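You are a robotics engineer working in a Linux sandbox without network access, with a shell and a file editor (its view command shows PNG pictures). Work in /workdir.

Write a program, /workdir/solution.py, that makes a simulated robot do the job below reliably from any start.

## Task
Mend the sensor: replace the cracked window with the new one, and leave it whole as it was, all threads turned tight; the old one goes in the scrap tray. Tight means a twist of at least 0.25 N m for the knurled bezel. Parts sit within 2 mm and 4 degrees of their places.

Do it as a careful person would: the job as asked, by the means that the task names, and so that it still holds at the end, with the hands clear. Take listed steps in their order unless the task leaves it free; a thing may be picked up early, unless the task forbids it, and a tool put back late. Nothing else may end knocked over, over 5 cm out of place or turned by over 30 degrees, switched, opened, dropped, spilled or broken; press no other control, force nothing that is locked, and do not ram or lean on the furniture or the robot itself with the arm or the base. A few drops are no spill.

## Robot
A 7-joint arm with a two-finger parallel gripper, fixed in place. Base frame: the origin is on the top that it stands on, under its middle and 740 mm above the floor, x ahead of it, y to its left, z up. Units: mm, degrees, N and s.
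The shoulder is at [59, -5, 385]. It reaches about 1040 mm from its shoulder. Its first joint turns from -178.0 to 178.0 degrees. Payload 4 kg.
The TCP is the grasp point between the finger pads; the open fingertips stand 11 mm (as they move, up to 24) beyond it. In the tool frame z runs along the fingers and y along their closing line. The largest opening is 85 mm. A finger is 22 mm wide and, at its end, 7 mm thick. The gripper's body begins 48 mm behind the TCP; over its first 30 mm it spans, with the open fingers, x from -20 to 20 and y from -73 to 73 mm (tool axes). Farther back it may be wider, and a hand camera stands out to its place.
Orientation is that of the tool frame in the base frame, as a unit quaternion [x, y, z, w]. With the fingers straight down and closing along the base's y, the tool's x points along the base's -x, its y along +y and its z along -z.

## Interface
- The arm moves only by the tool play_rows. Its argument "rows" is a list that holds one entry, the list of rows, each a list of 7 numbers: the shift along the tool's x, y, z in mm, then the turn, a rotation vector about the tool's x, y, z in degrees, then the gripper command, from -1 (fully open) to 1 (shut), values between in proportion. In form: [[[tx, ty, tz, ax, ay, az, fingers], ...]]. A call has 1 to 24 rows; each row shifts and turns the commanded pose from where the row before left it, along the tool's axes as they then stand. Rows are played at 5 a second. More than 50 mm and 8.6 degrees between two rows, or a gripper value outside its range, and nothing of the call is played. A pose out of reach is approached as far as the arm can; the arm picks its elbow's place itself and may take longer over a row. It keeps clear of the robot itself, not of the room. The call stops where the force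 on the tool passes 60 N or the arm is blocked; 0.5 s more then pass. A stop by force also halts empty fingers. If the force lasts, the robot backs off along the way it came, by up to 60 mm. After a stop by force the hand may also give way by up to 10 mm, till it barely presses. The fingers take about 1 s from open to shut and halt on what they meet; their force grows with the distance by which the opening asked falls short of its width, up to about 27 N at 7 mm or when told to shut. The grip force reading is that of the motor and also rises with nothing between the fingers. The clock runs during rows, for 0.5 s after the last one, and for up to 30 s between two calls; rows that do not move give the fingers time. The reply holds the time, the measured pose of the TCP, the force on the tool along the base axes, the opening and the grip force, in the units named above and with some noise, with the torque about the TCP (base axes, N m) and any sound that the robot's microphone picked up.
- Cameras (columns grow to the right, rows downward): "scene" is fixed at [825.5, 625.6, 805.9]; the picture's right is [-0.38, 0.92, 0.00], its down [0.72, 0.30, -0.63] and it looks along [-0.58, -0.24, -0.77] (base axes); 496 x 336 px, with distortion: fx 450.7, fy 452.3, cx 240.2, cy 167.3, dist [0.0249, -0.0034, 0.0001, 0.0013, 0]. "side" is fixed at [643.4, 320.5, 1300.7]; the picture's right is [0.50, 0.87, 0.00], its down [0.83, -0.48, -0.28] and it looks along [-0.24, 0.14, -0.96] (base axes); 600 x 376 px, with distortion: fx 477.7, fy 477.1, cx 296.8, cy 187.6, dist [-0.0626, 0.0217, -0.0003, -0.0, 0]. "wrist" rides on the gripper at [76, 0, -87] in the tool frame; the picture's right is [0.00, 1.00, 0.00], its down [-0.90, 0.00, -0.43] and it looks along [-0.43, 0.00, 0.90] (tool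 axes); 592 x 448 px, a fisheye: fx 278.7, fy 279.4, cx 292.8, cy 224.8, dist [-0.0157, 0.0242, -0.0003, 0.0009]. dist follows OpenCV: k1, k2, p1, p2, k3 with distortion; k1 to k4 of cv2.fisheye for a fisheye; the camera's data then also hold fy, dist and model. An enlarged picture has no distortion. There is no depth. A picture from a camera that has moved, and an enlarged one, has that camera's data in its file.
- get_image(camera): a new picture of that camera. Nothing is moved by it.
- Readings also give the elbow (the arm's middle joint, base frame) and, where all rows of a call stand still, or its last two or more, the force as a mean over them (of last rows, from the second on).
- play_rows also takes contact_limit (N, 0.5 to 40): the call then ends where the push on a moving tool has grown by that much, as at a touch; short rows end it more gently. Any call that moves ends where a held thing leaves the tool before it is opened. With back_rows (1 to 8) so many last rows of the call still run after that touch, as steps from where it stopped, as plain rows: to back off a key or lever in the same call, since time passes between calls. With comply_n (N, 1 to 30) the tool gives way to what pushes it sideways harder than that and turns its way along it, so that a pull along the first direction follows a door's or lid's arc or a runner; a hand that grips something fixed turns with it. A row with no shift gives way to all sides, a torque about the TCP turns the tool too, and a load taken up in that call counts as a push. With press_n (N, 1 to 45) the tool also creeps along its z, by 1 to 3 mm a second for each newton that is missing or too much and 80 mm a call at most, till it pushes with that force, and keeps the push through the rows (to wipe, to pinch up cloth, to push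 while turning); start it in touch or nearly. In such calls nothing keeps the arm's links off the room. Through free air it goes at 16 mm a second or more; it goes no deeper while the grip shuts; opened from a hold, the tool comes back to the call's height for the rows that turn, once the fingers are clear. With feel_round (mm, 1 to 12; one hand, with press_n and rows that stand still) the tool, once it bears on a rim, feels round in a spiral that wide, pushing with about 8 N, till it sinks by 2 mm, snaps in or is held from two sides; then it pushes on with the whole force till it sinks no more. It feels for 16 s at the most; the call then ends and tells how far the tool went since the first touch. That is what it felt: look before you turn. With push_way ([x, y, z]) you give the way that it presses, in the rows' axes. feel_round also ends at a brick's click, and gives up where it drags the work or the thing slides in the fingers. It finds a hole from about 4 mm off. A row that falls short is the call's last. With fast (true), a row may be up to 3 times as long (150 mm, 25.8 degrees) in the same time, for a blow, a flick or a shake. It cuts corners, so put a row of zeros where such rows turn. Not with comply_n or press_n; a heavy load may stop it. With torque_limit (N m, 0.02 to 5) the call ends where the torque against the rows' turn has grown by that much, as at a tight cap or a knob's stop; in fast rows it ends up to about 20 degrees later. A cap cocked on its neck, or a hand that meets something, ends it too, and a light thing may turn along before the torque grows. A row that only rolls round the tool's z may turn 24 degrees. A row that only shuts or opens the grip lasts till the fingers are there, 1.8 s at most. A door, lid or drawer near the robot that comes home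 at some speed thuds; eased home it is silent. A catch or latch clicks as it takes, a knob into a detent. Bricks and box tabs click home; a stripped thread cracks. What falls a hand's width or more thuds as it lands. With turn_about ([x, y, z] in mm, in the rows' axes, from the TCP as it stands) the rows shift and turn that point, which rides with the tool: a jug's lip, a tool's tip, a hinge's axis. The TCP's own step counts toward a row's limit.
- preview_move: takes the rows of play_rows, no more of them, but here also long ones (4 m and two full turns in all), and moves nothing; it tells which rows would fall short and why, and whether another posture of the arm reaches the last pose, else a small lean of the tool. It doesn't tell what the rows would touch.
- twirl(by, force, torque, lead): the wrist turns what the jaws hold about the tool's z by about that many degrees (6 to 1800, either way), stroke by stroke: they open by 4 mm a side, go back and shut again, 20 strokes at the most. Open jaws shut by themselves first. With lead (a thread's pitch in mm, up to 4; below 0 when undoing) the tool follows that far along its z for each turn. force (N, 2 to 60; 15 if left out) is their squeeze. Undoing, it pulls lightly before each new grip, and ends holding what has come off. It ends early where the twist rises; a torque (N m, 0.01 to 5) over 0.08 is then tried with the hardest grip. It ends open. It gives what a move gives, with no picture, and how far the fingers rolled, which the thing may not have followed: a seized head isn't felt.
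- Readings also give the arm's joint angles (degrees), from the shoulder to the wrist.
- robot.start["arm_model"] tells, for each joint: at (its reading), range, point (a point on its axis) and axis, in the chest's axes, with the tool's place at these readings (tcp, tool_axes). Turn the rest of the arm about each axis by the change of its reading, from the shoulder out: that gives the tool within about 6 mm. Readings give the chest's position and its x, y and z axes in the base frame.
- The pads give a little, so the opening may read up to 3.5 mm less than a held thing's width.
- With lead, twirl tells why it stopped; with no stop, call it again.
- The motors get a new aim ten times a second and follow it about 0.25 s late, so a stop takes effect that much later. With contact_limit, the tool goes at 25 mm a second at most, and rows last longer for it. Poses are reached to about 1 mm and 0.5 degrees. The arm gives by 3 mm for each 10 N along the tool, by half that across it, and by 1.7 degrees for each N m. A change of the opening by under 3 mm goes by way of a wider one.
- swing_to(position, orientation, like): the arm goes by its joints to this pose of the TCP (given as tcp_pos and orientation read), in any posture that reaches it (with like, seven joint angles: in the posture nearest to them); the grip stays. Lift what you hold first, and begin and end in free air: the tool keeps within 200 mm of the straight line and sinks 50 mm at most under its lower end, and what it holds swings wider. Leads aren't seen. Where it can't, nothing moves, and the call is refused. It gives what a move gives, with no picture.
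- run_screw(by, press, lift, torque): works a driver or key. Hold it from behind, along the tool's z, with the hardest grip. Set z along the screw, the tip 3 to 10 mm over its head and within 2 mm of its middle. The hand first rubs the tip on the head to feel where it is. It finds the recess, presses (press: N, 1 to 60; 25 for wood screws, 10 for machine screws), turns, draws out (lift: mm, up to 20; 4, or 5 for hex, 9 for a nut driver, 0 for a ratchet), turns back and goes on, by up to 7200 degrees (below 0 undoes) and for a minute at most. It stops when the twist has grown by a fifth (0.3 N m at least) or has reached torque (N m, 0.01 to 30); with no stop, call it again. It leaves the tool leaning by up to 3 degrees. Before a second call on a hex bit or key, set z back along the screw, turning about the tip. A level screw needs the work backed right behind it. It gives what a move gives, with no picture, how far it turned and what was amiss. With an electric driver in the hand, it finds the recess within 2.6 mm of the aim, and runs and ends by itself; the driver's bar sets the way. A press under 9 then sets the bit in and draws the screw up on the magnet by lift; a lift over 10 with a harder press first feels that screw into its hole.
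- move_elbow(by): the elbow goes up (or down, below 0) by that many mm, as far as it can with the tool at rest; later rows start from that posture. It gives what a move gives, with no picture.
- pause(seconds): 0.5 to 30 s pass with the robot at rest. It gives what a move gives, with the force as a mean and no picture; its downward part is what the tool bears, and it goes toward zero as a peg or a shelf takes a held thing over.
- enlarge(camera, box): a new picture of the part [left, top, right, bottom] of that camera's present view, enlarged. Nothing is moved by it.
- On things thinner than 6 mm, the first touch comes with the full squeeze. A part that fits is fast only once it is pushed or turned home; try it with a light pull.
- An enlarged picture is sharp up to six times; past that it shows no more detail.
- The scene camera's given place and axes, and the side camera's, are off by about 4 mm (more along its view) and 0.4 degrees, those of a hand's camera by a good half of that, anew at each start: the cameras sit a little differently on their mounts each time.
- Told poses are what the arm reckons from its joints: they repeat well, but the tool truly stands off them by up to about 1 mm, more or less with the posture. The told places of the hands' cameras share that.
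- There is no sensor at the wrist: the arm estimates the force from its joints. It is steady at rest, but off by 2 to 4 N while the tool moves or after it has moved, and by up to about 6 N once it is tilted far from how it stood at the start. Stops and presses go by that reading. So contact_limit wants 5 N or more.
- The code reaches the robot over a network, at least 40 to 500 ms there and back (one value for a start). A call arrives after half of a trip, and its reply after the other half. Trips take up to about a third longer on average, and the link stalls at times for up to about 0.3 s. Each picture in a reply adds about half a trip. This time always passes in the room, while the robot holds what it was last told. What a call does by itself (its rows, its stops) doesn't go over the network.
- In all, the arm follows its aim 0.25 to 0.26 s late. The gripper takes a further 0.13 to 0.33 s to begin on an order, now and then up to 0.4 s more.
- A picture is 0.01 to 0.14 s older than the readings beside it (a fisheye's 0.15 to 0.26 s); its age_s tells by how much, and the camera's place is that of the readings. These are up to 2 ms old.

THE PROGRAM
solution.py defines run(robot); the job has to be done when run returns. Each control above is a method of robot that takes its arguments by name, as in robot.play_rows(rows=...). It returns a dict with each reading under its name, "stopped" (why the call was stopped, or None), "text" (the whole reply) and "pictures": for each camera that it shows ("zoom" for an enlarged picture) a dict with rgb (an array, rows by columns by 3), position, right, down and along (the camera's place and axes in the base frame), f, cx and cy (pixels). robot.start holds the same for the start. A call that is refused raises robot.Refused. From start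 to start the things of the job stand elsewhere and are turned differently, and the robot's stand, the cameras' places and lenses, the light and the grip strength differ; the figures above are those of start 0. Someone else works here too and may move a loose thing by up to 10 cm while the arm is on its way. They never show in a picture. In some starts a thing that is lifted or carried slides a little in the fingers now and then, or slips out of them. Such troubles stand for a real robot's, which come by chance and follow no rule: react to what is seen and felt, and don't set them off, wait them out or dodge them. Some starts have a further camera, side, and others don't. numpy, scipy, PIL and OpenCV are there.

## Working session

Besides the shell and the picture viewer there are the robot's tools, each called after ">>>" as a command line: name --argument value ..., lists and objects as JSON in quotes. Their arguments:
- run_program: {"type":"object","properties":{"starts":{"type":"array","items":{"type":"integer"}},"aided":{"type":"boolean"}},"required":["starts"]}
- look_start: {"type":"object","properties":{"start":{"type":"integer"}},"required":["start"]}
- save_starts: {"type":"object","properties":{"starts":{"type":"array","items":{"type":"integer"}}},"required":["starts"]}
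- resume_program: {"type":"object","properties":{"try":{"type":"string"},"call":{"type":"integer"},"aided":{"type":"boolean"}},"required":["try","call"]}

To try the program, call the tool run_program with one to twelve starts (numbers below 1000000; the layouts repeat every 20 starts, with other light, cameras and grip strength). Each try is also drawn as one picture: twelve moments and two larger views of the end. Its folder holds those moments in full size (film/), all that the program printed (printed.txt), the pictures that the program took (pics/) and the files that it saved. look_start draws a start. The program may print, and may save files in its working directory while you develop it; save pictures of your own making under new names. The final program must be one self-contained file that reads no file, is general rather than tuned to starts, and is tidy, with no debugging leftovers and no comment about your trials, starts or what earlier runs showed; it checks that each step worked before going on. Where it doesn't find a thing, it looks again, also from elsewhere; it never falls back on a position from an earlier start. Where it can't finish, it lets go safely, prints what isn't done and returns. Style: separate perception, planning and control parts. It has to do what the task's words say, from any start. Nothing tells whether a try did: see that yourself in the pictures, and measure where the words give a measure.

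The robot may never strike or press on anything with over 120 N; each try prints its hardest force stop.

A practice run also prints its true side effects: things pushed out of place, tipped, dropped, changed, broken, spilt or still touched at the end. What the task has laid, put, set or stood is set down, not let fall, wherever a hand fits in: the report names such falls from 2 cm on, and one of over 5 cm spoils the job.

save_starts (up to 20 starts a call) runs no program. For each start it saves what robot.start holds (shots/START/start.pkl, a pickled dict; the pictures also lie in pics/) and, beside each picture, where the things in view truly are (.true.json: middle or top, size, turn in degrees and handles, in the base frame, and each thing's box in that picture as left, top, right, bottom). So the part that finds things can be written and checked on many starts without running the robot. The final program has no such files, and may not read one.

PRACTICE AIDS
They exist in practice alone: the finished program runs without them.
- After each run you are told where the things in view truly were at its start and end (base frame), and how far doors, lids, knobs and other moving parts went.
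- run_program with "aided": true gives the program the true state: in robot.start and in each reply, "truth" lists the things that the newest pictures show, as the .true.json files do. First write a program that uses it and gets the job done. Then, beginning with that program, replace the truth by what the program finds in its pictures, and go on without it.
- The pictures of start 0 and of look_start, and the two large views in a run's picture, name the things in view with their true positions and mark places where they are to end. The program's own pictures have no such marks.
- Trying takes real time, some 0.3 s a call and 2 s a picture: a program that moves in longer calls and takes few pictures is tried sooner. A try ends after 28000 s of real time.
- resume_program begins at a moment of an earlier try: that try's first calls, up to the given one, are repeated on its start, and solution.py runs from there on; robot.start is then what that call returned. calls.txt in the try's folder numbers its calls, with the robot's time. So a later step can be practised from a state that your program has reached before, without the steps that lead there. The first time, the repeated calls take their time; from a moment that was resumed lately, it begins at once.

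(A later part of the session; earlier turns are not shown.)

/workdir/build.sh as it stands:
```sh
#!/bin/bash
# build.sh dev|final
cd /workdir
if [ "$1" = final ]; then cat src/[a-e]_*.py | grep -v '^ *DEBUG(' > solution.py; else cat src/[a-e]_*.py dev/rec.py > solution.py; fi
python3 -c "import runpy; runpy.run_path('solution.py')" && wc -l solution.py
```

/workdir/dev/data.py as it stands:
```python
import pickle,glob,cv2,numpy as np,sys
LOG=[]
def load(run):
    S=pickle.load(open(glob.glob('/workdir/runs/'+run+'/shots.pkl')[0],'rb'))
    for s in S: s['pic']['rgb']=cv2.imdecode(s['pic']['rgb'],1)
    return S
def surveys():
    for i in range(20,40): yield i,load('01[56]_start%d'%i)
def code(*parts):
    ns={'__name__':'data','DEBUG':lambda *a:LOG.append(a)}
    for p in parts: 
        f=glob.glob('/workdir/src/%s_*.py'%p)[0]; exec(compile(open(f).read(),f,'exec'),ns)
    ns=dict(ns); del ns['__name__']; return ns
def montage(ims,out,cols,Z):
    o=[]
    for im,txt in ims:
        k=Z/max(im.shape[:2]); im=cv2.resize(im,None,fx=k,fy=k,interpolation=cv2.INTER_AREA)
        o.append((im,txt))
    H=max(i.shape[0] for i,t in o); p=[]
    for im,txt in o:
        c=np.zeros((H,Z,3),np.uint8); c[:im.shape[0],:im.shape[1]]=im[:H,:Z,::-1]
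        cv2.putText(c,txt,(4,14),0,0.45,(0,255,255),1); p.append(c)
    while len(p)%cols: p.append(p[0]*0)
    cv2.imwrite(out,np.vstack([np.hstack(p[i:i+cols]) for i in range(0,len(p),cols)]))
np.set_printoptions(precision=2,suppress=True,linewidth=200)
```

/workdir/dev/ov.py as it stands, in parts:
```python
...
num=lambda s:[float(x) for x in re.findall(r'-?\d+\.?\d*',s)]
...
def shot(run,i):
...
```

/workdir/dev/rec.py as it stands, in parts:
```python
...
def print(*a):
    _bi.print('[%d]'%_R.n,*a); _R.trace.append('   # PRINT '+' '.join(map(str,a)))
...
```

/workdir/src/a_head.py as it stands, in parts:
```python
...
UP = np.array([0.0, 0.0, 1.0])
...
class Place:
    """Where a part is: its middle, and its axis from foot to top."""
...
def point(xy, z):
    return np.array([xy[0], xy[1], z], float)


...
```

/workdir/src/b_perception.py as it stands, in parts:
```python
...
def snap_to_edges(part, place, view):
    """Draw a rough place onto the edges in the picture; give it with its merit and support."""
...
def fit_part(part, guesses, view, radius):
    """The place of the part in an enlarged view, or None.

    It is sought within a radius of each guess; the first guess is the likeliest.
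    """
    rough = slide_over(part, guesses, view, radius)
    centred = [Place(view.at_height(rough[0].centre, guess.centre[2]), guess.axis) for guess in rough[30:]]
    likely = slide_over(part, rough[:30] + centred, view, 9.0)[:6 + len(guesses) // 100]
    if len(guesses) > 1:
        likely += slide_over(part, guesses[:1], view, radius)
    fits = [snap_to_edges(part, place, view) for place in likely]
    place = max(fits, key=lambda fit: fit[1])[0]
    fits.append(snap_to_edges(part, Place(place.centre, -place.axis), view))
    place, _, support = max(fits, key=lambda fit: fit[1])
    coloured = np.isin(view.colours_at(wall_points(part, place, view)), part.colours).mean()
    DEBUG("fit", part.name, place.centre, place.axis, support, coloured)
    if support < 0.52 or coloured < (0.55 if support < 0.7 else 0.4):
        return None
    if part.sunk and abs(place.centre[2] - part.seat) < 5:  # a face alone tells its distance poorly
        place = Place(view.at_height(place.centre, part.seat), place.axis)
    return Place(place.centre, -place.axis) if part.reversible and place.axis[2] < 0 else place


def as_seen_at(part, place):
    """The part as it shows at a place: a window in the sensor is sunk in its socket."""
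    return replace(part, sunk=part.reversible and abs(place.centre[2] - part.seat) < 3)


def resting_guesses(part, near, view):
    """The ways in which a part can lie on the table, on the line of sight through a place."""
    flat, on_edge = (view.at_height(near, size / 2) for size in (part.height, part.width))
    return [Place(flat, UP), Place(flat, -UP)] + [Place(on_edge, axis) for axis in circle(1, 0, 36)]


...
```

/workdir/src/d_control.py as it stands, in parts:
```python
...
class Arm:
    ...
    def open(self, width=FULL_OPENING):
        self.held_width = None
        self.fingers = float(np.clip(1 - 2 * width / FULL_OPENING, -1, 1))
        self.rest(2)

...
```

View /workdir/dev/t.png

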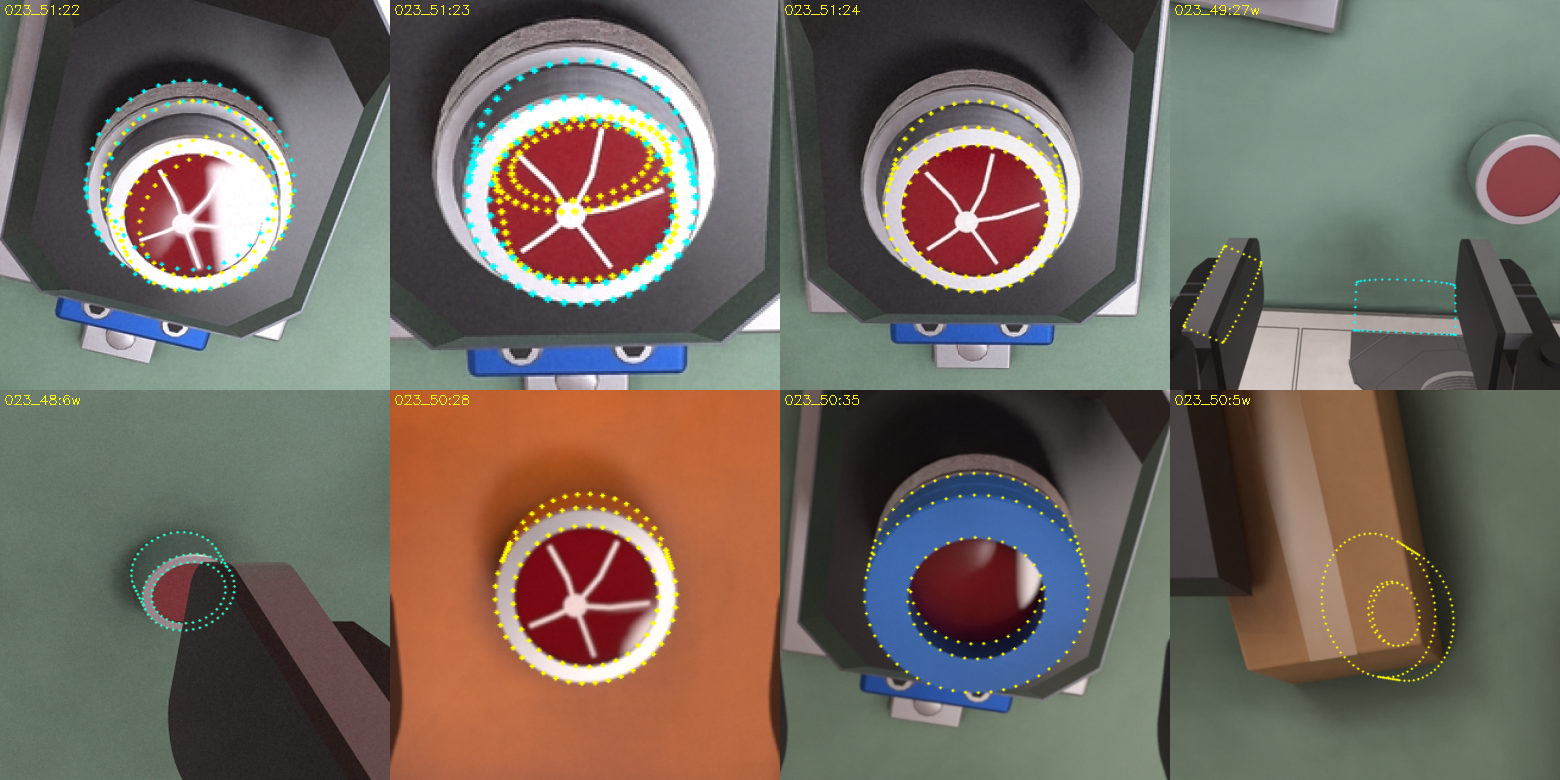

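```bash
cd /workdir && python3 - <<'E'
p='src/b_perception.py'; s=open(p).read()
s=s.replace("    fits = [snap_to_edges(part, place, view) for place in likely]\n","    fits = [snap_to_edges(part, place, view) for place in [guesses[0], *likely]]\n")
s=s.replace("abs(place.centre[2] - part.seat) < 3)","abs(place.centre[2] - part.seat) < 5)")
open(p,'w').write(s)
E
./build.sh dev; cd dev; cat > t10.py <<'E'
from ov import *
for r,i in (('023_start51',22),):
    v,f,s=shot(r,i); part,old=f[0]
    cal=[num(l) for l in open('/workdir/runs/%s/trace.txt'%r) if '# CAL' in l][0]
    seat=Place(point(cal,80),UP); LOG.clear(); p=fit_part(as_seen_at(part,seat),[seat]+resting_guesses(part,seat.centre,v),v,40.); print(LOG)
E
python3 t10.py
```

```text
1453 solution.py
[('fit', 'cracked window', array([549.95, 138.25,  78.04]), array([-0.  ,  0.03,  1.  ]), np.float64(0.7653177190352113), np.float64(0.9444444444444444))]
```

>>> run_program --starts '[2,46,54,55,56,57,58,59]' --aided true

```text
start 2: the program ran to its end; ended at 529 s after 279 calls; force stops 0; side effects: none; picture: runs/028_start2/film.png
truly, at the start (base frame, mm): new window middle [353.0, 199.0, 8.0], turned 13.0 degrees; seal ring middle [500.0, 140.0, 88.0], turned 0.0 degrees; knurled bezel middle [500.0, 140.0, 83.0], turned 0.0 degrees; cracked window middle [500.0, 140.0, 80.0], turned 0.0 degrees; scrap tray inside top [743.0, 155.0, 4.0], turned 4.0 degrees; scrap tray middle [743.0, 155.0, 14.0], turned 4.0 degrees; service leaflet middle [499.0, 378.0, 133.0], turned 12.0 degrees
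truly, at the end (base frame, mm): new window middle [500.0, 140.0, 80.0], turned 86.0 degrees; seal ring middle [501.0, 140.0, 88.0], turned 29.0 degrees; knurled bezel middle [500.0, 140.0, 83.0], turned -109.0 degrees; cracked window middle [746.0, 152.0, 12.0], turned 24.0 degrees; scrap tray inside top [743.0, 155.0, 4.0], turned 4.0 degrees; scrap tray middle [743.0, 155.0, 14.0], turned 4.0 degrees; wipe carton middle [970.0, 300.0, 30.0], turned -8.0 degrees; service leaflet middle [499.0, 378.0, 133.0], turned 12.0 degrees; bezel carton middle [870.0, 470.0, 30.0], turned 3.0 degrees
[274] The bezel bears a twist of 0.33 N m.
[279] The window is replaced, the bezel is tight and the old window lies in the tray.

start 46: the program ran to its end; ended at 464 s after 281 calls; force stops 0; side effects: none; picture: runs/028_start46/film.png
truly, at the start (base frame, mm): new window middle [322.0, 237.0, 8.0], turned 5.0 degrees; seal ring middle [500.0, 190.0, 88.0], turned 0.0 degrees; knurled bezel middle [500.0, 190.0, 83.0], turned 0.0 degrees; cracked window middle [500.0, 190.0, 80.0], turned 0.0 degrees; scrap tray inside top [760.0, 109.0, 4.0], turned -26.0 degrees; service leaflet middle [525.0, 523.0, 133.0], turned -5.0 degrees
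truly, at the end (base frame, mm): new window middle [500.0, 190.0, 80.0], turned -14.0 degrees; seal ring middle [500.0, 190.0, 88.0], turned -58.0 degrees; knurled bezel middle [500.0, 190.0, 83.0], turned -108.0 degrees; cracked window middle [764.0, 108.0, 12.0], turned -1.0 degrees; scrap tray inside top [760.0, 109.0, 4.0], turned -26.0 degrees; scrap tray middle [760.0, 109.0, 14.0], turned -26.0 degrees; wipe carton middle [970.0, 350.0, 30.0], turned -8.0 degrees
[275] The bezel bears a twist of 0.42 N m.
[281] The window is replaced, the bezel is tight and the old window lies in the tray.

start 54: the program ran to its end; ended at 509 s after 281 calls; force stops 0; side effects: none; picture: runs/028_start54/film.png
truly, at the start (base frame, mm): new window middle [270.0, 238.0, 8.0], turned 79.0 degrees; seal ring middle [450.0, 190.0, 88.0], turned 0.0 degrees; knurled bezel middle [450.0, 190.0, 83.0], turned 0.0 degrees; cracked window middle [450.0, 190.0, 80.0], turned 0.0 degrees; scrap tray inside top [713.0, 106.0, 4.0], turned -26.0 degrees; service leaflet middle [398.0, 462.0, 133.0], turned -14.0 degrees; scrap tray middle [713.0, 106.0, 14.0], turned -26.0 degrees
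truly, at the end (base frame, mm): new window middle [450.0, 190.0, 80.0], turned 58.0 degrees; seal ring middle [450.0, 190.0, 88.0], turned 90.0 degrees; knurled bezel middle [450.0, 190.0, 83.0], turned -111.0 degrees; cracked window middle [718.0, 107.0, 12.0], turned 58.0 degrees; scrap tray inside top [714.0, 106.0, 4.0], turned -26.0 degrees; scrap tray middle [714.0, 106.0, 14.0], turned -26.0 degrees; wipe carton middle [920.0, 350.0, 30.0], turned -8.0 degrees
[275] The bezel bears a twist of 0.43 N m.
[281] The window is replaced, the bezel is tight and the old window lies in the tray.

start 55: the program ran to its end; ended at 586 s after 349 calls; force stops 0; side effects: none; picture: runs/028_start55/film.png
truly, at the start (base frame, mm): new window middle [450.0, 244.0, 8.0], turned 112.0 degrees; seal ring middle [550.0, 190.0, 88.0], turned 0.0 degrees; knurled bezel middle [550.0, 190.0, 83.0], turned 0.0 degrees; cracked window middle [550.0, 190.0, 80.0], turned 0.0 degrees; scrap tray inside top [747.0, 195.0, 4.0], turned -19.0 degrees
truly, at the end (base frame, mm): new window middle [550.0, 190.0, 80.0], turned 161.0 degrees; seal ring middle [551.0, 190.0, 88.0], turned 14.0 degrees; knurled bezel middle [550.0, 190.0, 83.0], turned 167.0 degrees; cracked window middle [749.0, 196.0, 12.0], turned 40.0 degrees; scrap tray inside top [747.0, 195.0, 4.0], turned -19.0 degrees; scrap tray middle [747.0, 195.0, 14.0], turned -19.0 degrees; service leaflet middle [504.0, 451.0, 133.0], turned -13.0 degrees; wipe carton middle [1020.0, 350.0, 30.0], turned -8.0 degrees; bezel carton middle [920.0, 520.0, 30.0], turned 3.0 degrees
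[64] !! take_off>park>set_down>travel>move ['stopped in row 17: the held thing left the tool; the commanded pose is now the measured one']
[64] Trying again, as a part slipped out of the fingers.
[343] The bezel bears a twist of 0.52 N m.
[349] The window is replaced, the bezel is tight and the old window lies in the tray.

start 56: the program ran to its end; ended at 715 s after 402 calls; force stops 0; side effects: none; picture: runs/028_start56/film.png
truly, at the start (base frame, mm): new window middle [355.0, 274.0, 8.0], turned -174.0 degrees; seal ring middle [550.0, 190.0, 88.0], turned 0.0 degrees; knurled bezel middle [550.0, 190.0, 83.0], turned 0.0 degrees; cracked window middle [550.0, 190.0, 80.0], turned 0.0 degrees; scrap tray inside top [804.0, 136.0, 4.0], turned -22.0 degrees; scrap tray middle [804.0, 136.0, 14.0], turned -22.0 degrees
truly, at the end (base frame, mm): new window middle [550.0, 190.0, 80.0], turned 158.0 degrees; seal ring middle [550.0, 190.0, 88.0], turned 29.0 degrees; knurled bezel middle [550.0, 190.0, 83.0], turned 1.0 degrees; cracked window middle [806.0, 140.0, 12.0], turned 34.0 degrees; scrap tray inside top [804.0, 136.0, 4.0], turned -22.0 degrees; scrap tray middle [804.0, 136.0, 14.0], turned -22.0 degrees; wipe carton middle [1020.0, 350.0, 30.0], turned -8.0 degrees; bezel carton middle [920.0, 520.0, 30.0], turned 3.0 degrees; service leaflet middle [580.0, 522.0, 133.0], turned 13.0 degrees
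[117] Trying again, as the fingers did not get hold of the part.
[192] !! assemble>put_on>insert>travel>move ['heard: thud', 'stopped in row 11: the held thing left the tool; the commanded pose is now the measured one']
[192] Trying again, as a part slipped out of the fingers.
[260] !! assemble>put_on>insert>travel>move ['stopped in row 8: the held thing left the tool; the commanded pose is now the measured one']
[260] Trying again, as a part slipped out of the fingers.
[396] The bezel bears a twist of 0.47 N m.
[402] The window is replaced, the bezel is tight and the old window lies in the tray.

start 57: the program ran to its end; ended at 534 s after 289 calls; force stops 0; side effects: none; picture: runs/028_start57/film.png
truly, at the start (base frame, mm): new window middle [107.0, 795.0, 8.0], turned -133.0 degrees; seal ring middle [190.0, 550.0, 88.0], turned -90.0 degrees; knurled bezel middle [190.0, 550.0, 83.0], turned -90.0 degrees; cracked window middle [190.0, 550.0, 80.0], turned -90.0 degrees; scrap tray inside top [179.0, 254.0, 4.0], turned -113.0 degrees; scrap tray middle [179.0, 254.0, 14.0], turned -113.0 degrees
truly, at the end (base frame, mm): new window middle [191.0, 550.0, 80.0], turned -122.0 degrees; seal ring middle [191.0, 550.0, 88.0], turned -91.0 degrees; knurled bezel middle [190.0, 550.0, 83.0], turned 152.0 degrees; cracked window middle [204.0, 273.0, 12.0], turned -57.0 degrees; scrap tray inside top [179.0, 254.0, 4.0], turned -113.0 degrees; scrap tray middle [179.0, 254.0, 14.0], turned -113.0 degrees; wipe carton middle [350.0, 80.0, 30.0], turned -98.0 degrees; bezel carton middle [520.0, 180.0, 30.0], turned -87.0 degrees; service leaflet middle [533.0, 508.0, 133.0], turned -76.0 degrees
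[281] The bezel bears a twist of 0.53 N m.
[289] The window is replaced, the bezel is tight and the old window lies in the tray.

start 58: the program ran to its end; ended at 510 s after 289 calls; force stops 0; side effects: none; picture: runs/028_start58/film.png
truly, at the start (base frame, mm): new window middle [379.0, 21.0, 8.0], turned 126.0 degrees; seal ring middle [500.0, 90.0, 88.0], turned 0.0 degrees; knurled bezel middle [500.0, 90.0, 83.0], turned 0.0 degrees; cracked window middle [500.0, 90.0, 80.0], turned 0.0 degrees; scrap tray inside top [786.0, 120.0, 4.0], turned -16.0 degrees
truly, at the end (base frame, mm): new window middle [501.0, 90.0, 80.0], turned 133.0 degrees; seal ring middle [501.0, 90.0, 88.0], turned 75.0 degrees; knurled bezel middle [500.0, 90.0, 83.0], turned -116.0 degrees; cracked window middle [789.0, 125.0, 12.0], turned 28.0 degrees; scrap tray inside top [786.0, 120.0, 4.0], turned -16.0 degrees; scrap tray middle [786.0, 120.0, 14.0], turned -16.0 degrees; wipe carton middle [970.0, 250.0, 30.0], turned -8.0 degrees; bezel carton middle [870.0, 420.0, 30.0], turned 3.0 degrees; service leaflet middle [548.0, 415.0, 133.0], turned 13.0 degrees
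[283] The bezel bears a twist of 0.55 N m.
[289] The window is replaced, the bezel is tight and the old window lies in the tray.

start 59: the program ran to its end; ended at 606 s after 307 calls; force stops 0; side effects: none; picture: runs/028_start59/film.png
truly, at the start (base frame, mm): new window middle [435.0, 201.0, 8.0], turned -70.0 degrees; seal ring middle [500.0, 90.0, 88.0], turned 0.0 degrees; knurled bezel middle [500.0, 90.0, 83.0], turned 0.0 degrees; cracked window middle [500.0, 90.0, 80.0], turned 0.0 degrees; scrap tray inside top [680.0, 8.0, 4.0], turned -1.0 degrees; scrap tray middle [680.0, 8.0, 14.0], turned -1.0 degrees; service leaflet middle [521.0, 398.0, 133.0], turned 17.0 degrees
truly, at the end (base frame, mm): new window middle [500.0, 90.0, 80.0], turned -12.0 degrees; seal ring middle [500.0, 90.0, 88.0], turned -17.0 degrees; knurled bezel middle [500.0, 90.0, 83.0], turned -113.0 degrees; cracked window middle [680.0, 12.0, 12.0], turned -10.0 degrees; scrap tray inside top [680.0, 8.0, 4.0], turned -1.0 degrees; scrap tray middle [680.0, 8.0, 14.0], turned -1.0 degrees; wipe carton middle [970.0, 250.0, 30.0], turned -8.0 degrees; service leaflet middle [521.0, 398.0, 133.0], turned 17.0 degrees
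[302] The bezel bears a twist of 0.29 N m.
[307] The window is replaced, the bezel is tight and the old window lies in the tray.
```

```bash
cd /workdir; python3 dev/dig.py 028
```

```text
2 grip 22 F6 j2 78 cal 0.2 dn b-0.6 s-0.9 c-0.9 in n+0.1 s+0.0 b-0.2 run -100/0.0 tw -105 -108 -109 0.33 | 3/p4:sensor 0.48 1.00 4/p5:sensor 0.19 1.00
46 grip 41 F5 j2 77 cal 0.2 dn b-0.1 s-0.6 c+0.3 in n-0.3 s-0.8 b-0.3 run -113/0.0 tw -107 -107 -108 0.42 |
54 grip 32 F8 j2 73 cal 0.2 dn b-0.0 s-0.7 c-0.8 in n+0.5 s+0.1 b+0.1 run -97/0.0 tw -109 -109 -110 0.43 | 3/p4:sensor 0.59 1.00
55 grip 43 F7 j2 87 cal 0.3 dn s-0.6 c-0.7 b-0.2 b-0.5 b-0.9 in n-0.4 s-0.8 b-0.3 run 92/4.3 -55/0.0 tw 171 170 168 0.52 |
56 grip 37 F6 j2 82 cal 0.3 dn b-0.1 s-0.9 c-0.0 b-0.7 b+0.4 b+0.2 in n-0.3 s-0.6 b-0.3 run -97/0.0 tw 3 2 1 0.47 |
57 grip 40 F5 j2 77 cal 0.1 dn b+0.1 s+0.9 c-0.7 n-1.2 in n+0.2 s-0.1 b+0.2 run -100/0.0 tw 154 154 153 0.53 | 160:seat seal [0.33, 0.87, 1.36, 0.49]
58 grip 44 F5 j2 79 cal 0.3 dn b-0.3 s-0.4 c+0.0 in n+0.3 s+0.2 b-0.5 run 25/2.8 -119/1.7 -4/0.0 tw -114 -114 -115 0.55 |
59 grip 31 F5 j2 71 cal 0.2 dn b-0.7 s-0.5 c-0.5 s-1.3 in n+0.1 s-0.5 b+0.3 run -107/0.0 tw -111 -112 -113 0.29 | 3/p4:sensor 0.55 1.00 131/p30:seal 0.48 0.00 131/p30:seal 0.52 0.00
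```

```bash
cd /workdir; cat build.sh; wc -l src/*.py; cat src/a_head.py src/b_perception.py
```

```text
#!/bin/bash
# build.sh dev|final
cd /workdir
if [ "$1" = final ]; then cat src/[a-e]_*.py | grep -v '^ *DEBUG(' > solution.py; else cat src/[a-e]_*.py dev/rec.py > solution.py; fi
python3 -c "import runpy; runpy.run_path('solution.py')" && wc -l solution.py
  154 src/a_head.py
  438 src/b_perception.py
  194 src/c_planning.py
  152 src/d_control.py
  476 src/e_job.py
 1414 total
"""Replace the cracked window of a laser sensor.

The bezel is unscrewed and parked, the seal ring is parked, the cracked window
goes into the scrap tray, and then the new window, the seal ring and the bezel
go back on and the bezel is turned tight. Units: mm, degrees, N, N m.
"""
from dataclasses import dataclass, replace
from functools import cached_property

import cv2
import numpy as np
from scipy import ndimage
from scipy.optimize import least_squares
from scipy.spatial.transform import Rotation

# ---------------------------------------------------------------------------
# Dimensions and shared types
# ---------------------------------------------------------------------------

UP = np.array([0.0, 0.0, 1.0])

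SHOULDER = np.array([60.0, 0.0, 385.0])
UPPER_ARM, FOREARM, HAND_LENGTH = 420.8, 314.4, 309.5
FULL_OPENING = 85.3
FINGER_HALF_WIDTH = 11.0

UNSEEN, TABLE, PALE, DARK, BLUE, RED, ORANGE = range(7)

TIGHT, TWIST_NOISE = 0.25, 0.04
THREAD_PITCH, THREAD_TURNS = 1.5, 3.0
THREAD_LENGTH = THREAD_PITCH * THREAD_TURNS
SENSOR_TIERS = ((32.0, 98.0), (64.0, 68.0), (110.0, 36.0))  # radius and greatest height within it
TRAY_LENGTH, TRAY_WIDTH, TRAY_HEIGHT, TRAY_FLOOR = 140.0, 110.0, 28.0, 4.0


@dataclass(frozen=True)
class Part:
    """A round part. Its edges are circles, each a height over its middle and a radius."""
    name: str
    colours: tuple
    width: float
    height: float
    rim: tuple      # the upper outer edge; the lower one mirrors it
    bores: tuple    # the inner edges
    seat: float     # height of its middle when it is in place on the sensor
    grip: float     # how far over its foot the fingertips take it
    reversible: bool = False
    sunk: bool = False  # only its upper face shows


WINDOW = Part("new window", (PALE, RED), 34.0, 16.0, (7.8, 16.75),
              ((8.0, 13.45), (0.0, 0.0), (-8.0, 13.45)), 80.0, 7.5, reversible=True)
OLD_WINDOW = replace(WINDOW, name="cracked window")
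SEAL = Part("seal ring", (BLUE,), 42.0, 12.0, (5.7, 21.0),
            ((6.0, 12.9), (0.8, 12.7), (-6.0, 18.5)), 88.0, 1.5)
BEZEL = Part("bezel", (DARK,), 54.0, 29.0, (14.2, 26.9),
             ((14.5, 16.4), (13.2, 15.6), (-14.5, 23.4)), 83.5, 4.0)
HEAD = replace(BEZEL, name="sensor", bores=((14.5, 16.4), (11.4, 15.2), (10.5, 12.9), (5.3, 12.7)))


@dataclass(frozen=True, eq=False)
class Place:
    """Where a part is: its middle, and its axis from foot to top."""
    centre: np.ndarray
    axis: np.ndarray

    @property
    def tilt(self):
        return np.degrees(np.arccos(np.clip(self.axis[2], -1, 1)))


def lowest(part, place):
    """Height of the lowest point of a part."""
    tilt = np.radians(place.tilt)
    return place.centre[2] - (part.height * abs(np.cos(tilt)) + part.width * np.sin(tilt)) / 2


class Mishap(Exception):
    """A step went wrong in a way that looking and trying again may cure."""


class GiveUp(Exception):
    """The job cannot be finished."""


def point(xy, z):
    return np.array([xy[0], xy[1], z], float)


def unit(vector):
    return vector / np.maximum(np.linalg.norm(vector, axis=-1, keepdims=True), 1e-9)


def wrap(angle):
    return (angle + 180.0) % 360.0 - 180.0


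def bearing(vector):
    return np.degrees(np.arctan2(vector[1], vector[0]))


def heading(angle):
    return np.array([np.cos(np.radians(angle)), np.sin(np.radians(angle)), 0.0])


def circle(radius, height, count):
    angles = np.linspace(0, 2 * np.pi, count, endpoint=False)
    return np.column_stack([radius * np.cos(angles), radius * np.sin(angles), np.full(count, height)])


def flat_distance(a, b):
    return np.linalg.norm(np.asarray(a)[..., :2] - np.asarray(b)[..., :2], axis=-1)


def azimuth(xy):
    """Direction in which the arm reaches out to a place."""
    return bearing(np.asarray(xy[:2]) - SHOULDER[:2])


def fingertip(opening):
    """How far the fingertips stand beyond the TCP at this opening."""
    return 0.935 * np.sqrt(57.15 ** 2 - (opening / 2 - 4.9) ** 2) - 29.2


@dataclass(frozen=True, eq=False)
class Pose:
    """A tool pose, told relative to the vertical plane of the arm.

    With roll and lean at zero the fingers point down and the hand camera is
    on the side away from the base. Roll is counter-clockwise seen from above;
    lean points the fingers away from the base.
    """
    pos: np.ndarray
    roll: float = 0.0
    lean: float = 0.0

    @property
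    def rot(self):
        turn = Rotation.from_euler("ZYZ", [azimuth(self.pos), -self.lean, self.roll], degrees=True)
        return turn * Rotation.from_euler("x", 180, degrees=True)

    def shifted(self, shift):
        return replace(self, pos=self.pos + shift)

    def at_height(self, z):
        return replace(self, pos=point(self.pos, z))


def blend(a, b, share):
    """The pose that lies this share of the way from a to b."""
    return Pose(a.pos + share * (b.pos - a.pos), a.roll + share * (b.roll - a.roll),
                a.lean + share * (b.lean - a.lean))


# ---------------------------------------------------------------------------
# Perception: what one picture shows
# ---------------------------------------------------------------------------

EDGE_DIRECTIONS = 12
EDGE_CONTRAST = 0.008
CELL_PIXELS = 5


class View:
    """A picture together with the place and the lens of its camera."""

    def __init__(self, picture, shift=0.0, table_tint=None):
        self.picture = picture
        self.position = np.array(picture["position"], float) + shift
        self.axes = np.array([picture[key] for key in ("right", "down", "along")], float)
        self.rgb = np.asarray(picture["rgb"], np.float32)
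        self.table_tint = self._commonest_green() if table_tint is None else table_tint

    def pixels(self, local):
        """Pixels of points that are given in the camera's own axes."""
        lens = self.picture
        across = np.maximum(np.linalg.norm(local[..., :2], axis=-1, keepdims=True), 1e-9)
        angle = np.arctan2(across, local[..., 2:])
        if lens.get("model") == "fisheye":
            spread, terms = angle, lens["dist"]
        else:
            spread, terms = np.tan(np.minimum(angle, 1.0)), lens.get("dist", ())[:2]
        spread = spread * (1 + sum(k * spread ** (2 * n + 2) for n, k in enumerate(terms)))
        focal = [lens["f"], lens.get("fy", lens["f"])]
        return local[..., :2] * spread / across * focal + [lens["cx"], lens["cy"]]

    def project(self, points):
        return self.pixels((points - self.position) @ self.axes.T)

    def shift_by_pixels(self, place, shift):
        """The point, as high as the place, that shows so many pixels from it."""
        ray = place - self.position
        ray = ray / (ray @ self.axes[2]) + shift @ self.axes[:2] / self.picture["f"]
        return self.at_height(self.position + ray, place[2])

    def at_height(self, place, z):
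        """The point at this height on the line of sight through a place."""
        ray = place - self.position
        return self.position + ray * (z - self.position[2]) / ray[2]

    def scale(self, place):
        """Pixels for each mm at a place."""
        return self.picture["f"] / np.linalg.norm(place - self.position)

    @cached_property
    def tint(self):
        """Green over red, green over blue and brightness, all as logarithms."""
        light = np.log(cv2.GaussianBlur(self.rgb, (0, 0), 0.7) + 8)
        red, green, blue = np.moveaxis(light, -1, 0)
        return np.stack([green - red, green - blue, green], axis=-1)

    def _commonest_green(self):
        tints = self.tint.reshape(-1, 3)
        tints = tints[(tints[:, 0] + tints[:, 1] > 0.16) & (tints[:, 2] > 4.2)]
        counts, steps, _ = np.histogram2d(tints[:, 0], tints[:, 1], 32, [[0, 0.32], [0, 0.32]])
        peak = np.unravel_index(ndimage.gaussian_filter(counts, 1).argmax(), counts.shape)
        near = flat_distance(tints, steps[list(peak)] + 0.005) < 0.04
        return np.median(tints[near], axis=0) if near.sum() > 2000 else np.array([0.15, 0.11, 5.0])

    @cached_property
    def colours(self):
        """The colour class of each pixel, judged against the table top."""
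        unred, unblue, bright = np.moveaxis(self.tint - self.table_tint, -1, 0)
        tests = {UNSEEN: self.rgb.max(axis=-1) < 4,
                 TABLE: (np.hypot(unred, unblue) < 0.07) & (bright > -0.75),
                 ORANGE: (unred < -0.5) & (unblue > 0.2) & (bright > -1.4),
                 RED: (unred < -0.5) & (unblue < 0.05),
                 BLUE: (unred > 0.05) & (unblue < -0.35),
                 DARK: bright < -0.5}
        return np.select(list(tests.values()), list(tests), PALE).astype(np.uint8)

    def colours_at(self, points):
        return sample(self.colours, self.project(points), order=0)

    @cached_property
    def slopes(self):
        """Relative change of light for each pixel to the right and down, in its strongest colour."""
        light = np.log(cv2.GaussianBlur(self.rgb, (0, 0), 1.3) + 40)
        right, down = (cv2.Sobel(light, -1, *way, scale=1 / 8) for way in ((1, 0), (0, 1)))
        strongest = np.hypot(right, down).argmax(axis=-1)[..., None]
        return [np.take_along_axis(slope, strongest, -1)[..., 0] for slope in (right, down)]

    @cached_property
    def edge_cells(self):
        """For each direction, a coarse map of how plainly an edge runs across it."""
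        normals = circle(1, 0, 2 * EDGE_DIRECTIONS)[:EDGE_DIRECTIONS, :2]
        reach = np.ones((2 * CELL_PIXELS - 1,) * 2, np.uint8)
        maps = [cv2.blur(plainness(*self.slopes, normal).astype(np.float32), (3, 3)) for normal in normals]
        return np.array([cv2.dilate(each, reach)[::CELL_PIXELS, ::CELL_PIXELS] for each in maps])


def sample(image, pixels, order=1):
    return ndimage.map_coordinates(image, [pixels[..., 1], pixels[..., 0]], order=order)


def plainness(right, down, normal):
    """From 0 to 1: how plainly these slopes show an edge with this normal."""
    across = right * normal[..., 0] + down * normal[..., 1]
    along = down * normal[..., 0] - right * normal[..., 1]
    return across ** 2 / (across ** 2 + 6 * along ** 2 + EDGE_CONTRAST ** 2)


def frame_of(place, eye):
    """Axes of a part, with the first one toward the eye."""
    side = unit(np.cross(place.axis, eye - place.centre) + 1e-6)
    return np.array([np.cross(side, place.axis), side, place.axis])


def outline(part, place, view, spacing):
    """The edges of a part that a view can see.

    Gives points on them, told from the part's middle, the normals there in
    the picture, and the share of the part's girth that each point stands for.
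    """
    frame = frame_of(place, view.position)
    eye = frame @ (view.position - place.centre)
    top, radius = part.rim
    rings = []
    for height in [np.copysign(top, eye[2])] if part.sunk else [top, -top]:
        ring = circle(radius, height, int(2 * np.pi * radius / spacing))
        rings.append(ring[((eye[2] - height) * height > 0) | (ring[:, 0] * eye[0] > radius ** 2)])
    for height, bore in part.bores if abs(eye[2]) > part.height else ():
        ring = circle(bore, height, int(2 * np.pi * bore / spacing))
        for other_height, other_bore in part.bores:
            share = (other_height - height) / (eye[2] - height)
            if share > 0:
                ring = ring[flat_distance(ring + share * (eye - ring), (0, 0)) < other_bore]
        rings.append(ring)
    points = np.vstack(rings)
    ways = unit(np.cross(UP, points))
    if eye[0] > radius and not part.sunk:
        angle = np.degrees(np.arccos(radius / eye[0]))
        flanks = [radius * heading(side * angle) + height * UP
                  for side in (1, -1) for height in np.arange(-top, top, spacing)]
        points, ways = np.vstack([points, flanks]), np.vstack([ways, [UP] * len(flanks)])
    points, ways = points @ frame, ways @ frame
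    steps = view.project(place.centre + points + ways) - view.project(place.centre + points)
    shares = np.linalg.norm(steps, axis=1) / view.scale(place.centre) * spacing / (np.pi * part.width)
    return points, unit(steps[:, ::-1] * [1, -1]), shares


def wall_points(part, place, view):
    """Points in the wall of a part, which show its colour from any side."""
    top, radius = part.rim
    wall = np.vstack([circle(radius - 2, height, 12) for height in (1 - top, 0, top - 1)])
    return place.centre + wall @ frame_of(place, view.position)


def slide_over(part, guesses, view, radius):
    """Slide each guess over the picture to where it matches best; give the best ones first."""
    reach = int(radius * view.scale(guesses[0].centre) / CELL_PIXELS) + 1
    coloured = np.isin(view.colours, part.colours)[None, ::CELL_PIXELS, ::CELL_PIXELS]
    layers = np.concatenate([view.edge_cells, coloured])
    last = np.array(layers.shape[:0:-1]) - 1
    windows = np.lib.stride_tricks.sliding_window_view(
        np.pad(layers, [(0, 0), (reach, reach), (reach, reach)]), (2 * reach + 1,) * 2, (1, 2))
    found = []
    for guess in guesses:
        points, normals, shares = outline(part, guess, view, 3.0)
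        wall = wall_points(part, guess, view)
        layer = np.rint(np.arctan2(normals[:, 1], normals[:, 0]) / np.pi * EDGE_DIRECTIONS)
        layer = np.append(layer.astype(int) % EDGE_DIRECTIONS, [EDGE_DIRECTIONS] * len(wall))
        cells = np.rint(view.project(np.vstack([guess.centre + points, wall])) / CELL_PIXELS)
        columns, rows = np.clip(cells, 0, last).astype(int).T
        edges, colours = np.split(windows[layer, rows, columns], [len(points)])
        merits = 2.5 * np.tensordot(np.float32(shares / shares.sum()), edges, 1)
        _, merit, _, best = cv2.minMaxLoc(merits + np.minimum(colours.mean(axis=0), 0.7))
        centre = view.shift_by_pixels(guess.centre, CELL_PIXELS * (np.array(best) - reach))
        found.append((merit, Place(centre, guess.axis)))
    return [place for _, place in sorted(found, key=lambda entry: -entry[0])]


def nearest_edges(view, pixels, normals, reach, favour=0.3):
    """Where the best edge lies along each normal, in pixels, and how plain it is."""
    offsets = np.arange(-reach, reach, 0.25)
    lines = pixels[:, None] + offsets[:, None] * normals[:, None]
    aside = 3 * normals[:, None, ::-1] * [1, -1]
    right, down = (sample(slope, np.array([lines - aside, lines, lines + aside])).mean(axis=0)
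                   for slope in view.slopes)
    plain = plainness(right, down, normals[:, None])
    strength = ndimage.gaussian_filter1d(np.hypot(right, down), 3, axis=1)
    crest = strength >= ndimage.maximum_filter1d(strength, 3, axis=1, mode="constant", cval=np.inf)
    best = (crest * plain * strength ** favour * (1 - 0.6 * (offsets / reach) ** 2)).argmax(axis=1)
    return offsets[best], (crest * plain)[np.arange(len(pixels)), best]


def snap_to_edges(part, place, view):
    """Draw a rough place onto the edges in the picture; give it with its merit and support."""
    scale = view.scale(place.centre)
    for reach in (3.0, 2.5, 2.0, 1.4, 1.0, 0.7):
        points, normals, shares = outline(part, place, view, 1.5)
        pixels = view.project(place.centre + points)
        offsets, plain = nearest_edges(view, pixels, normals, max(reach * scale, 2.5), reach / 4)
        tilt_axes = frame_of(place, view.position)[:2] / part.rim[1]

        def misses(step):
            moved = place.centre + step[:3] + points + np.cross(step[3:] @ tilt_axes, points)
            miss = (((view.project(moved) - pixels) * normals).sum(axis=1) - offsets) / scale
            return np.append(miss * plain, 0.05 * step)

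        step = least_squares(misses, np.zeros(5), loss="cauchy", f_scale=0.25 * reach, max_nfev=12).x
        place = Place(place.centre + step[:3], Rotation.from_rotvec(step[3:] @ tilt_axes).apply(place.axis))
    points, normals, shares = outline(part, place, view, 1.5)
    _, plain = nearest_edges(view, view.project(place.centre + points), normals, max(0.5 * scale, 2.0))
    return place, shares @ (plain - 0.3), shares @ plain / shares.sum()


def fit_part(part, guesses, view, radius):
    """The place of the part in an enlarged view, or None.

    It is sought within a radius of each guess; the first guess is the likeliest.
    """
    rough = slide_over(part, guesses, view, radius)
    centred = [Place(view.at_height(rough[0].centre, guess.centre[2]), guess.axis) for guess in rough[30:]]
    likely = slide_over(part, rough[:30] + centred, view, 9.0)[:6 + len(guesses) // 100]
    if len(guesses) > 1:
        likely += slide_over(part, guesses[:1], view, radius)
    fits = [snap_to_edges(part, place, view) for place in [guesses[0], *likely]]
    place = max(fits, key=lambda fit: fit[1])[0]
    fits.append(snap_to_edges(part, Place(place.centre, -place.axis), view))
    place, _, support = max(fits, key=lambda fit: fit[1])
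    coloured = np.isin(view.colours_at(wall_points(part, place, view)), part.colours).mean()
    DEBUG("fit", part.name, place.centre, place.axis, support, coloured)
    if support < 0.52 or coloured < (0.55 if support < 0.7 else 0.4):
        return None
    if part.sunk and abs(place.centre[2] - part.seat) < 5:  # a face alone tells its distance poorly
        place = Place(view.at_height(place.centre, part.seat), place.axis)
    return Place(place.centre, -place.axis) if part.reversible and place.axis[2] < 0 else place


def as_seen_at(part, place):
    """The part as it shows at a place: a window in the sensor is sunk in its socket."""
    return replace(part, sunk=part.reversible and abs(place.centre[2] - part.seat) < 5)


def resting_guesses(part, near, view):
    """The ways in which a part can lie on the table, on the line of sight through a place."""
    flat, on_edge = (view.at_height(near, size / 2) for size in (part.height, part.width))
    return [Place(flat, UP), Place(flat, -UP)] + [Place(on_edge, axis) for axis in circle(1, 0, 36)]


def tumbled_guesses(near, view):
    """Any attitude at any height up to the top of the sensor, on the line of sight through a place."""
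    axes = np.vstack([circle(np.sin(tilt), np.cos(tilt), 1 + int(24 * np.sin(tilt)))
                      for tilt in np.linspace(0, np.pi, 13)])
    return [Place(view.at_height(near, z), axis) for z in range(8, 130, 10) for axis in axes]


def windows_like(place, view):
    """The windows that an upturned glass may belong to: by its cracks one of them, both if it glares."""
    step = 0.15
    across = np.mgrid[-11.5:11.5:step, -11.5:11.5:step].T
    glass = view.project(place.centre + WINDOW.height / 2 * UP + across @ np.eye(2, 3))
    within = np.linalg.norm(across, axis=-1) < 11.5
    colours = sample(view.colours, glass, order=0)[within]
    if np.isin(colours, (DARK, BLUE, TABLE)).mean() > 0.4:
        return []
    lines = ndimage.white_tophat(sample(view.tint[..., 2], glass), size=int(1.8 / step)) > 0.25
    if lines[within].sum() * step ** 2 > 5.0:
        return [OLD_WINDOW]
    return [WINDOW] if (colours == RED).mean() > 0.4 else [WINDOW, OLD_WINDOW]


# ---------------------------------------------------------------------------
# Perception: the table top as wide pictures show it
# ---------------------------------------------------------------------------

MAP_STEP = 4.0
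MAP_CORNER = np.array([-500.0, -1100.0])
MAP = np.moveaxis(np.mgrid[0:400, 0:550], 0, -1) * MAP_STEP @ np.eye(2, 3) + point(MAP_CORNER, 0)


def ring_share(mask, inner, outer):
    """For each map cell, the share of a ring round it that the mask covers."""
    reach = int(outer / MAP_STEP)
    distance = np.hypot(*np.mgrid[-reach:reach + 1, -reach:reach + 1]) * MAP_STEP
    ring = (distance >= inner) & (distance <= outer)
    return cv2.filter2D(mask.astype(np.float32), -1, ring / ring.sum())


def likely_places(part, view):
    """Places at which the colours of a wide view suggest the part, each with a score."""
    radius = part.width / 2
    if part is HEAD:
        height = part.seat + part.height / 2
        marks = [((DARK,), 19, 28, 0.7), ((RED, PALE), 0, 13, 0.7), ((BLUE,), 10, 16, 0.3),
                 ((BLUE,), 35, 110, 2.0), ((TABLE,), 90, 130, 0.5), ((TABLE,), 0, 26, -1.0)]
    else:
        height = part.height
        marks = [(part.colours, 0.5 * radius, radius, 1.0), ((TABLE,), radius + 14, radius + 30, 0.5),
                 (part.colours, radius + 14, radius + 30, -1.0)]
        if RED in part.colours:
            marks += [((RED,), 0, 10, 0.4), ((RED,), 20, 40, -1.0)]
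    colours = view.colours_at(MAP + height * UP)
    score = sum(weight * ring_share(np.isin(colours, kinds), inner, outer)
                for kinds, inner, outer, weight in marks)
    peaks = (score == ndimage.maximum_filter(score, 15)) & (score > 0.45)
    return list(zip(score[peaks], MAP[peaks] + height * UP))


@dataclass(frozen=True, eq=False)
class Tray:
    centre: np.ndarray
    yaw: float

    def margin(self, points):
        """How far these points lie inside its outline."""
        offsets = points - self.centre
        return np.minimum(TRAY_LENGTH / 2 - np.abs(offsets @ heading(self.yaw)),
                          TRAY_WIDTH / 2 - np.abs(offsets @ heading(self.yaw + 90)))


def find_tray(view):
    """The orange scrap tray, if a wide view shows most of it; else None."""
    share = ring_share(view.colours_at(MAP) == ORANGE, 0, TRAY_WIDTH / 2)
    nearby = np.moveaxis(np.mgrid[-45:46, -45:46], 0, -1) * MAP_STEP @ np.eye(2, 3)
    cells = nearby + MAP.reshape(-1, 3)[share.argmax()]
    colours = view.colours_at(cells + 0.75 * TRAY_HEIGHT * UP)
    orange, table = 1.0 * (colours == ORANGE), 1.0 * (colours == TABLE)
    fits = []
    for yaw in range(0, 180, 5):
        margin = Tray(np.zeros(3), yaw).margin(nearby)
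        inside, around = 1.0 * (margin > 0), 0.5 * ((margin <= 0) & (margin > -16))
        score = cv2.filter2D(orange, -1, inside - around) - cv2.filter2D(table, -1, 2 * inside - around)
        fits.append((score.max(), Tray(cells.reshape(-1, 3)[score.argmax()], yaw)))
    tray = max(fits, key=lambda fit: fit[0])[1]
    inside = tray.margin(cells) > 0
    return tray if orange[inside].mean() > 0.6 and table[inside].mean() < 0.08 else None


def height_limits(views):
    """For each map cell, how high things there can be at most.

    A point behind which a camera sees the table top is free, and so is all
    that lies over it.
    """
    tops = np.full(MAP.shape[:2], 280.0)
    unknown = np.ones(tops.shape, bool)
    for z in (0, 10, 20, 30, 45, 60, 80, 100, 125, 150, 180, 210, 240):
        free = np.zeros_like(unknown)
        free[unknown] = np.any([view.colours_at(MAP[unknown] + z * UP) == TABLE for view in views], axis=0)
        free = ndimage.binary_opening(free | ~unknown, np.ones((3, 3))) & unknown
        tops[free] = z
        unknown &= ~free
    return tops


# ---------------------------------------------------------------------------
# Perception: taking pictures
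# ---------------------------------------------------------------------------

class Eyes:
    """Takes pictures and finds parts in them; moves nothing."""

    def __init__(self, robot, arm):
        self.robot, self.arm = robot, arm
        self.latest = {name: View(picture) for name, picture in robot.start["pictures"].items()}
        self.fixed_cameras = [name for name in self.latest if name != "wrist"]
        wrist, back = self.latest["wrist"], arm.rot.inv()
        self.mount, self.mount_axes = back.apply(wrist.position - arm.pos), back.apply(wrist.axes)
        self.mount_error = np.zeros(3)

    def _shift(self, camera):
        return self.arm.rot.apply(self.mount_error) if camera == "wrist" else 0.0

    def wide(self, camera="wrist"):
        picture = self.robot.get_image(camera=camera)["pictures"][camera]
        self.latest[camera] = View(picture, self._shift(camera))
        return self.latest[camera]

    def close(self, centre, radius, camera="wrist"):
        """An enlarged view of all within a radius of a point, or None if that is out of sight."""
        wide = self.latest[camera]
        if camera == "wrist":
            local = self.mount_axes @ (self.arm.rot.inv().apply(centre - self.arm.pos) - self.mount)
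        else:
            local = wide.axes @ (centre - wide.position)
        size, middle = np.array(wide.rgb.shape[1::-1]), wide.pixels(local)
        if (middle < 0).any() or (middle > size).any():
            return None
        half = min(round(wide.picture["f"] * radius / np.linalg.norm(local)), size.min() // 2)
        middle = np.clip(np.rint(middle), half, size - half)
        box = [int(edge) for edge in (*(middle - half), *(middle + half))]
        picture = self.robot.enlarge(camera=camera, box=box)["pictures"]["zoom"]
        return View(picture, self._shift(camera), wide.table_tint)

    def measure(self, part, expected):
        """The place of a part that lies within a few mm of the expected one, or None."""
        view = self.close(expected.centre, 45.0)
        return view and fit_part(as_seen_at(part, expected), [expected], view, 10.0)

    def sight(self, part, near, camera="wrist"):
        """The place of a part that lies near a point in any attitude, or None; and the view."""
        view = self.close(near.centre, 65.0, camera)
        if view is None:
            return None, None
        if part is HEAD:
            return fit_part(part, [near], view, 40.0), view
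        place = fit_part(as_seen_at(part, near), [near] + resting_guesses(part, near.centre, view), view, 40.0)
        if place is None or not lies_square(part, place, view):
            place = fit_part(part, tumbled_guesses(near.centre, view), view, 40.0) or place
        return place, view

    def in_hand(self, part, expected):
        """The place of the held part in the tool's axes, given the expected one, or None."""
        pos, rot = self.arm.pos, self.arm.rot
        centre = pos + rot.apply(expected.centre)
        view = self.close(centre, 50.0)
        guesses = [Place(view.at_height(centre, centre[2] + sag),
                         (rot * Rotation.from_euler("y", swivel, degrees=True)).apply(expected.axis))
                   for sag in (0, -5, -10, 5) for swivel in sorted(range(-50, 51, 10), key=abs)]
        place = fit_part(part, guesses, view, 20.0)
        return place and Place(rot.inv().apply(place.centre - pos), rot.inv().apply(place.axis))

    def calibrate(self, sightings):
        """Learn how the hand camera sits from sightings of the closed sensor, each a tool turn and a
        point; give the middle of the bezel and the worst disagreement."""
        terms = np.vstack([np.hstack([np.eye(3, 2), -rot.as_matrix()]) for rot, _ in sightings])
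        seen = np.concatenate([centre - HEAD.seat * UP for _, centre in sightings])
        answer = np.linalg.lstsq(terms, seen, rcond=None)[0]
        self.mount_error = self.mount_error + answer[2:]
        return point(answer, HEAD.seat), np.abs(terms @ answer - seen).max()


def lies_square(part, place, view):
    """Whether a part lies flat or on edge on the table, or flat at the height of its seat."""
    slack = 0.025 * np.linalg.norm(place.centre - view.position)
    if place.tilt < 5 and abs(place.centre[2] - part.seat) < slack:
        return True
    return abs((place.tilt + 45) % 90 - 45) < 5 and abs(lowest(part, place)) < slack
```

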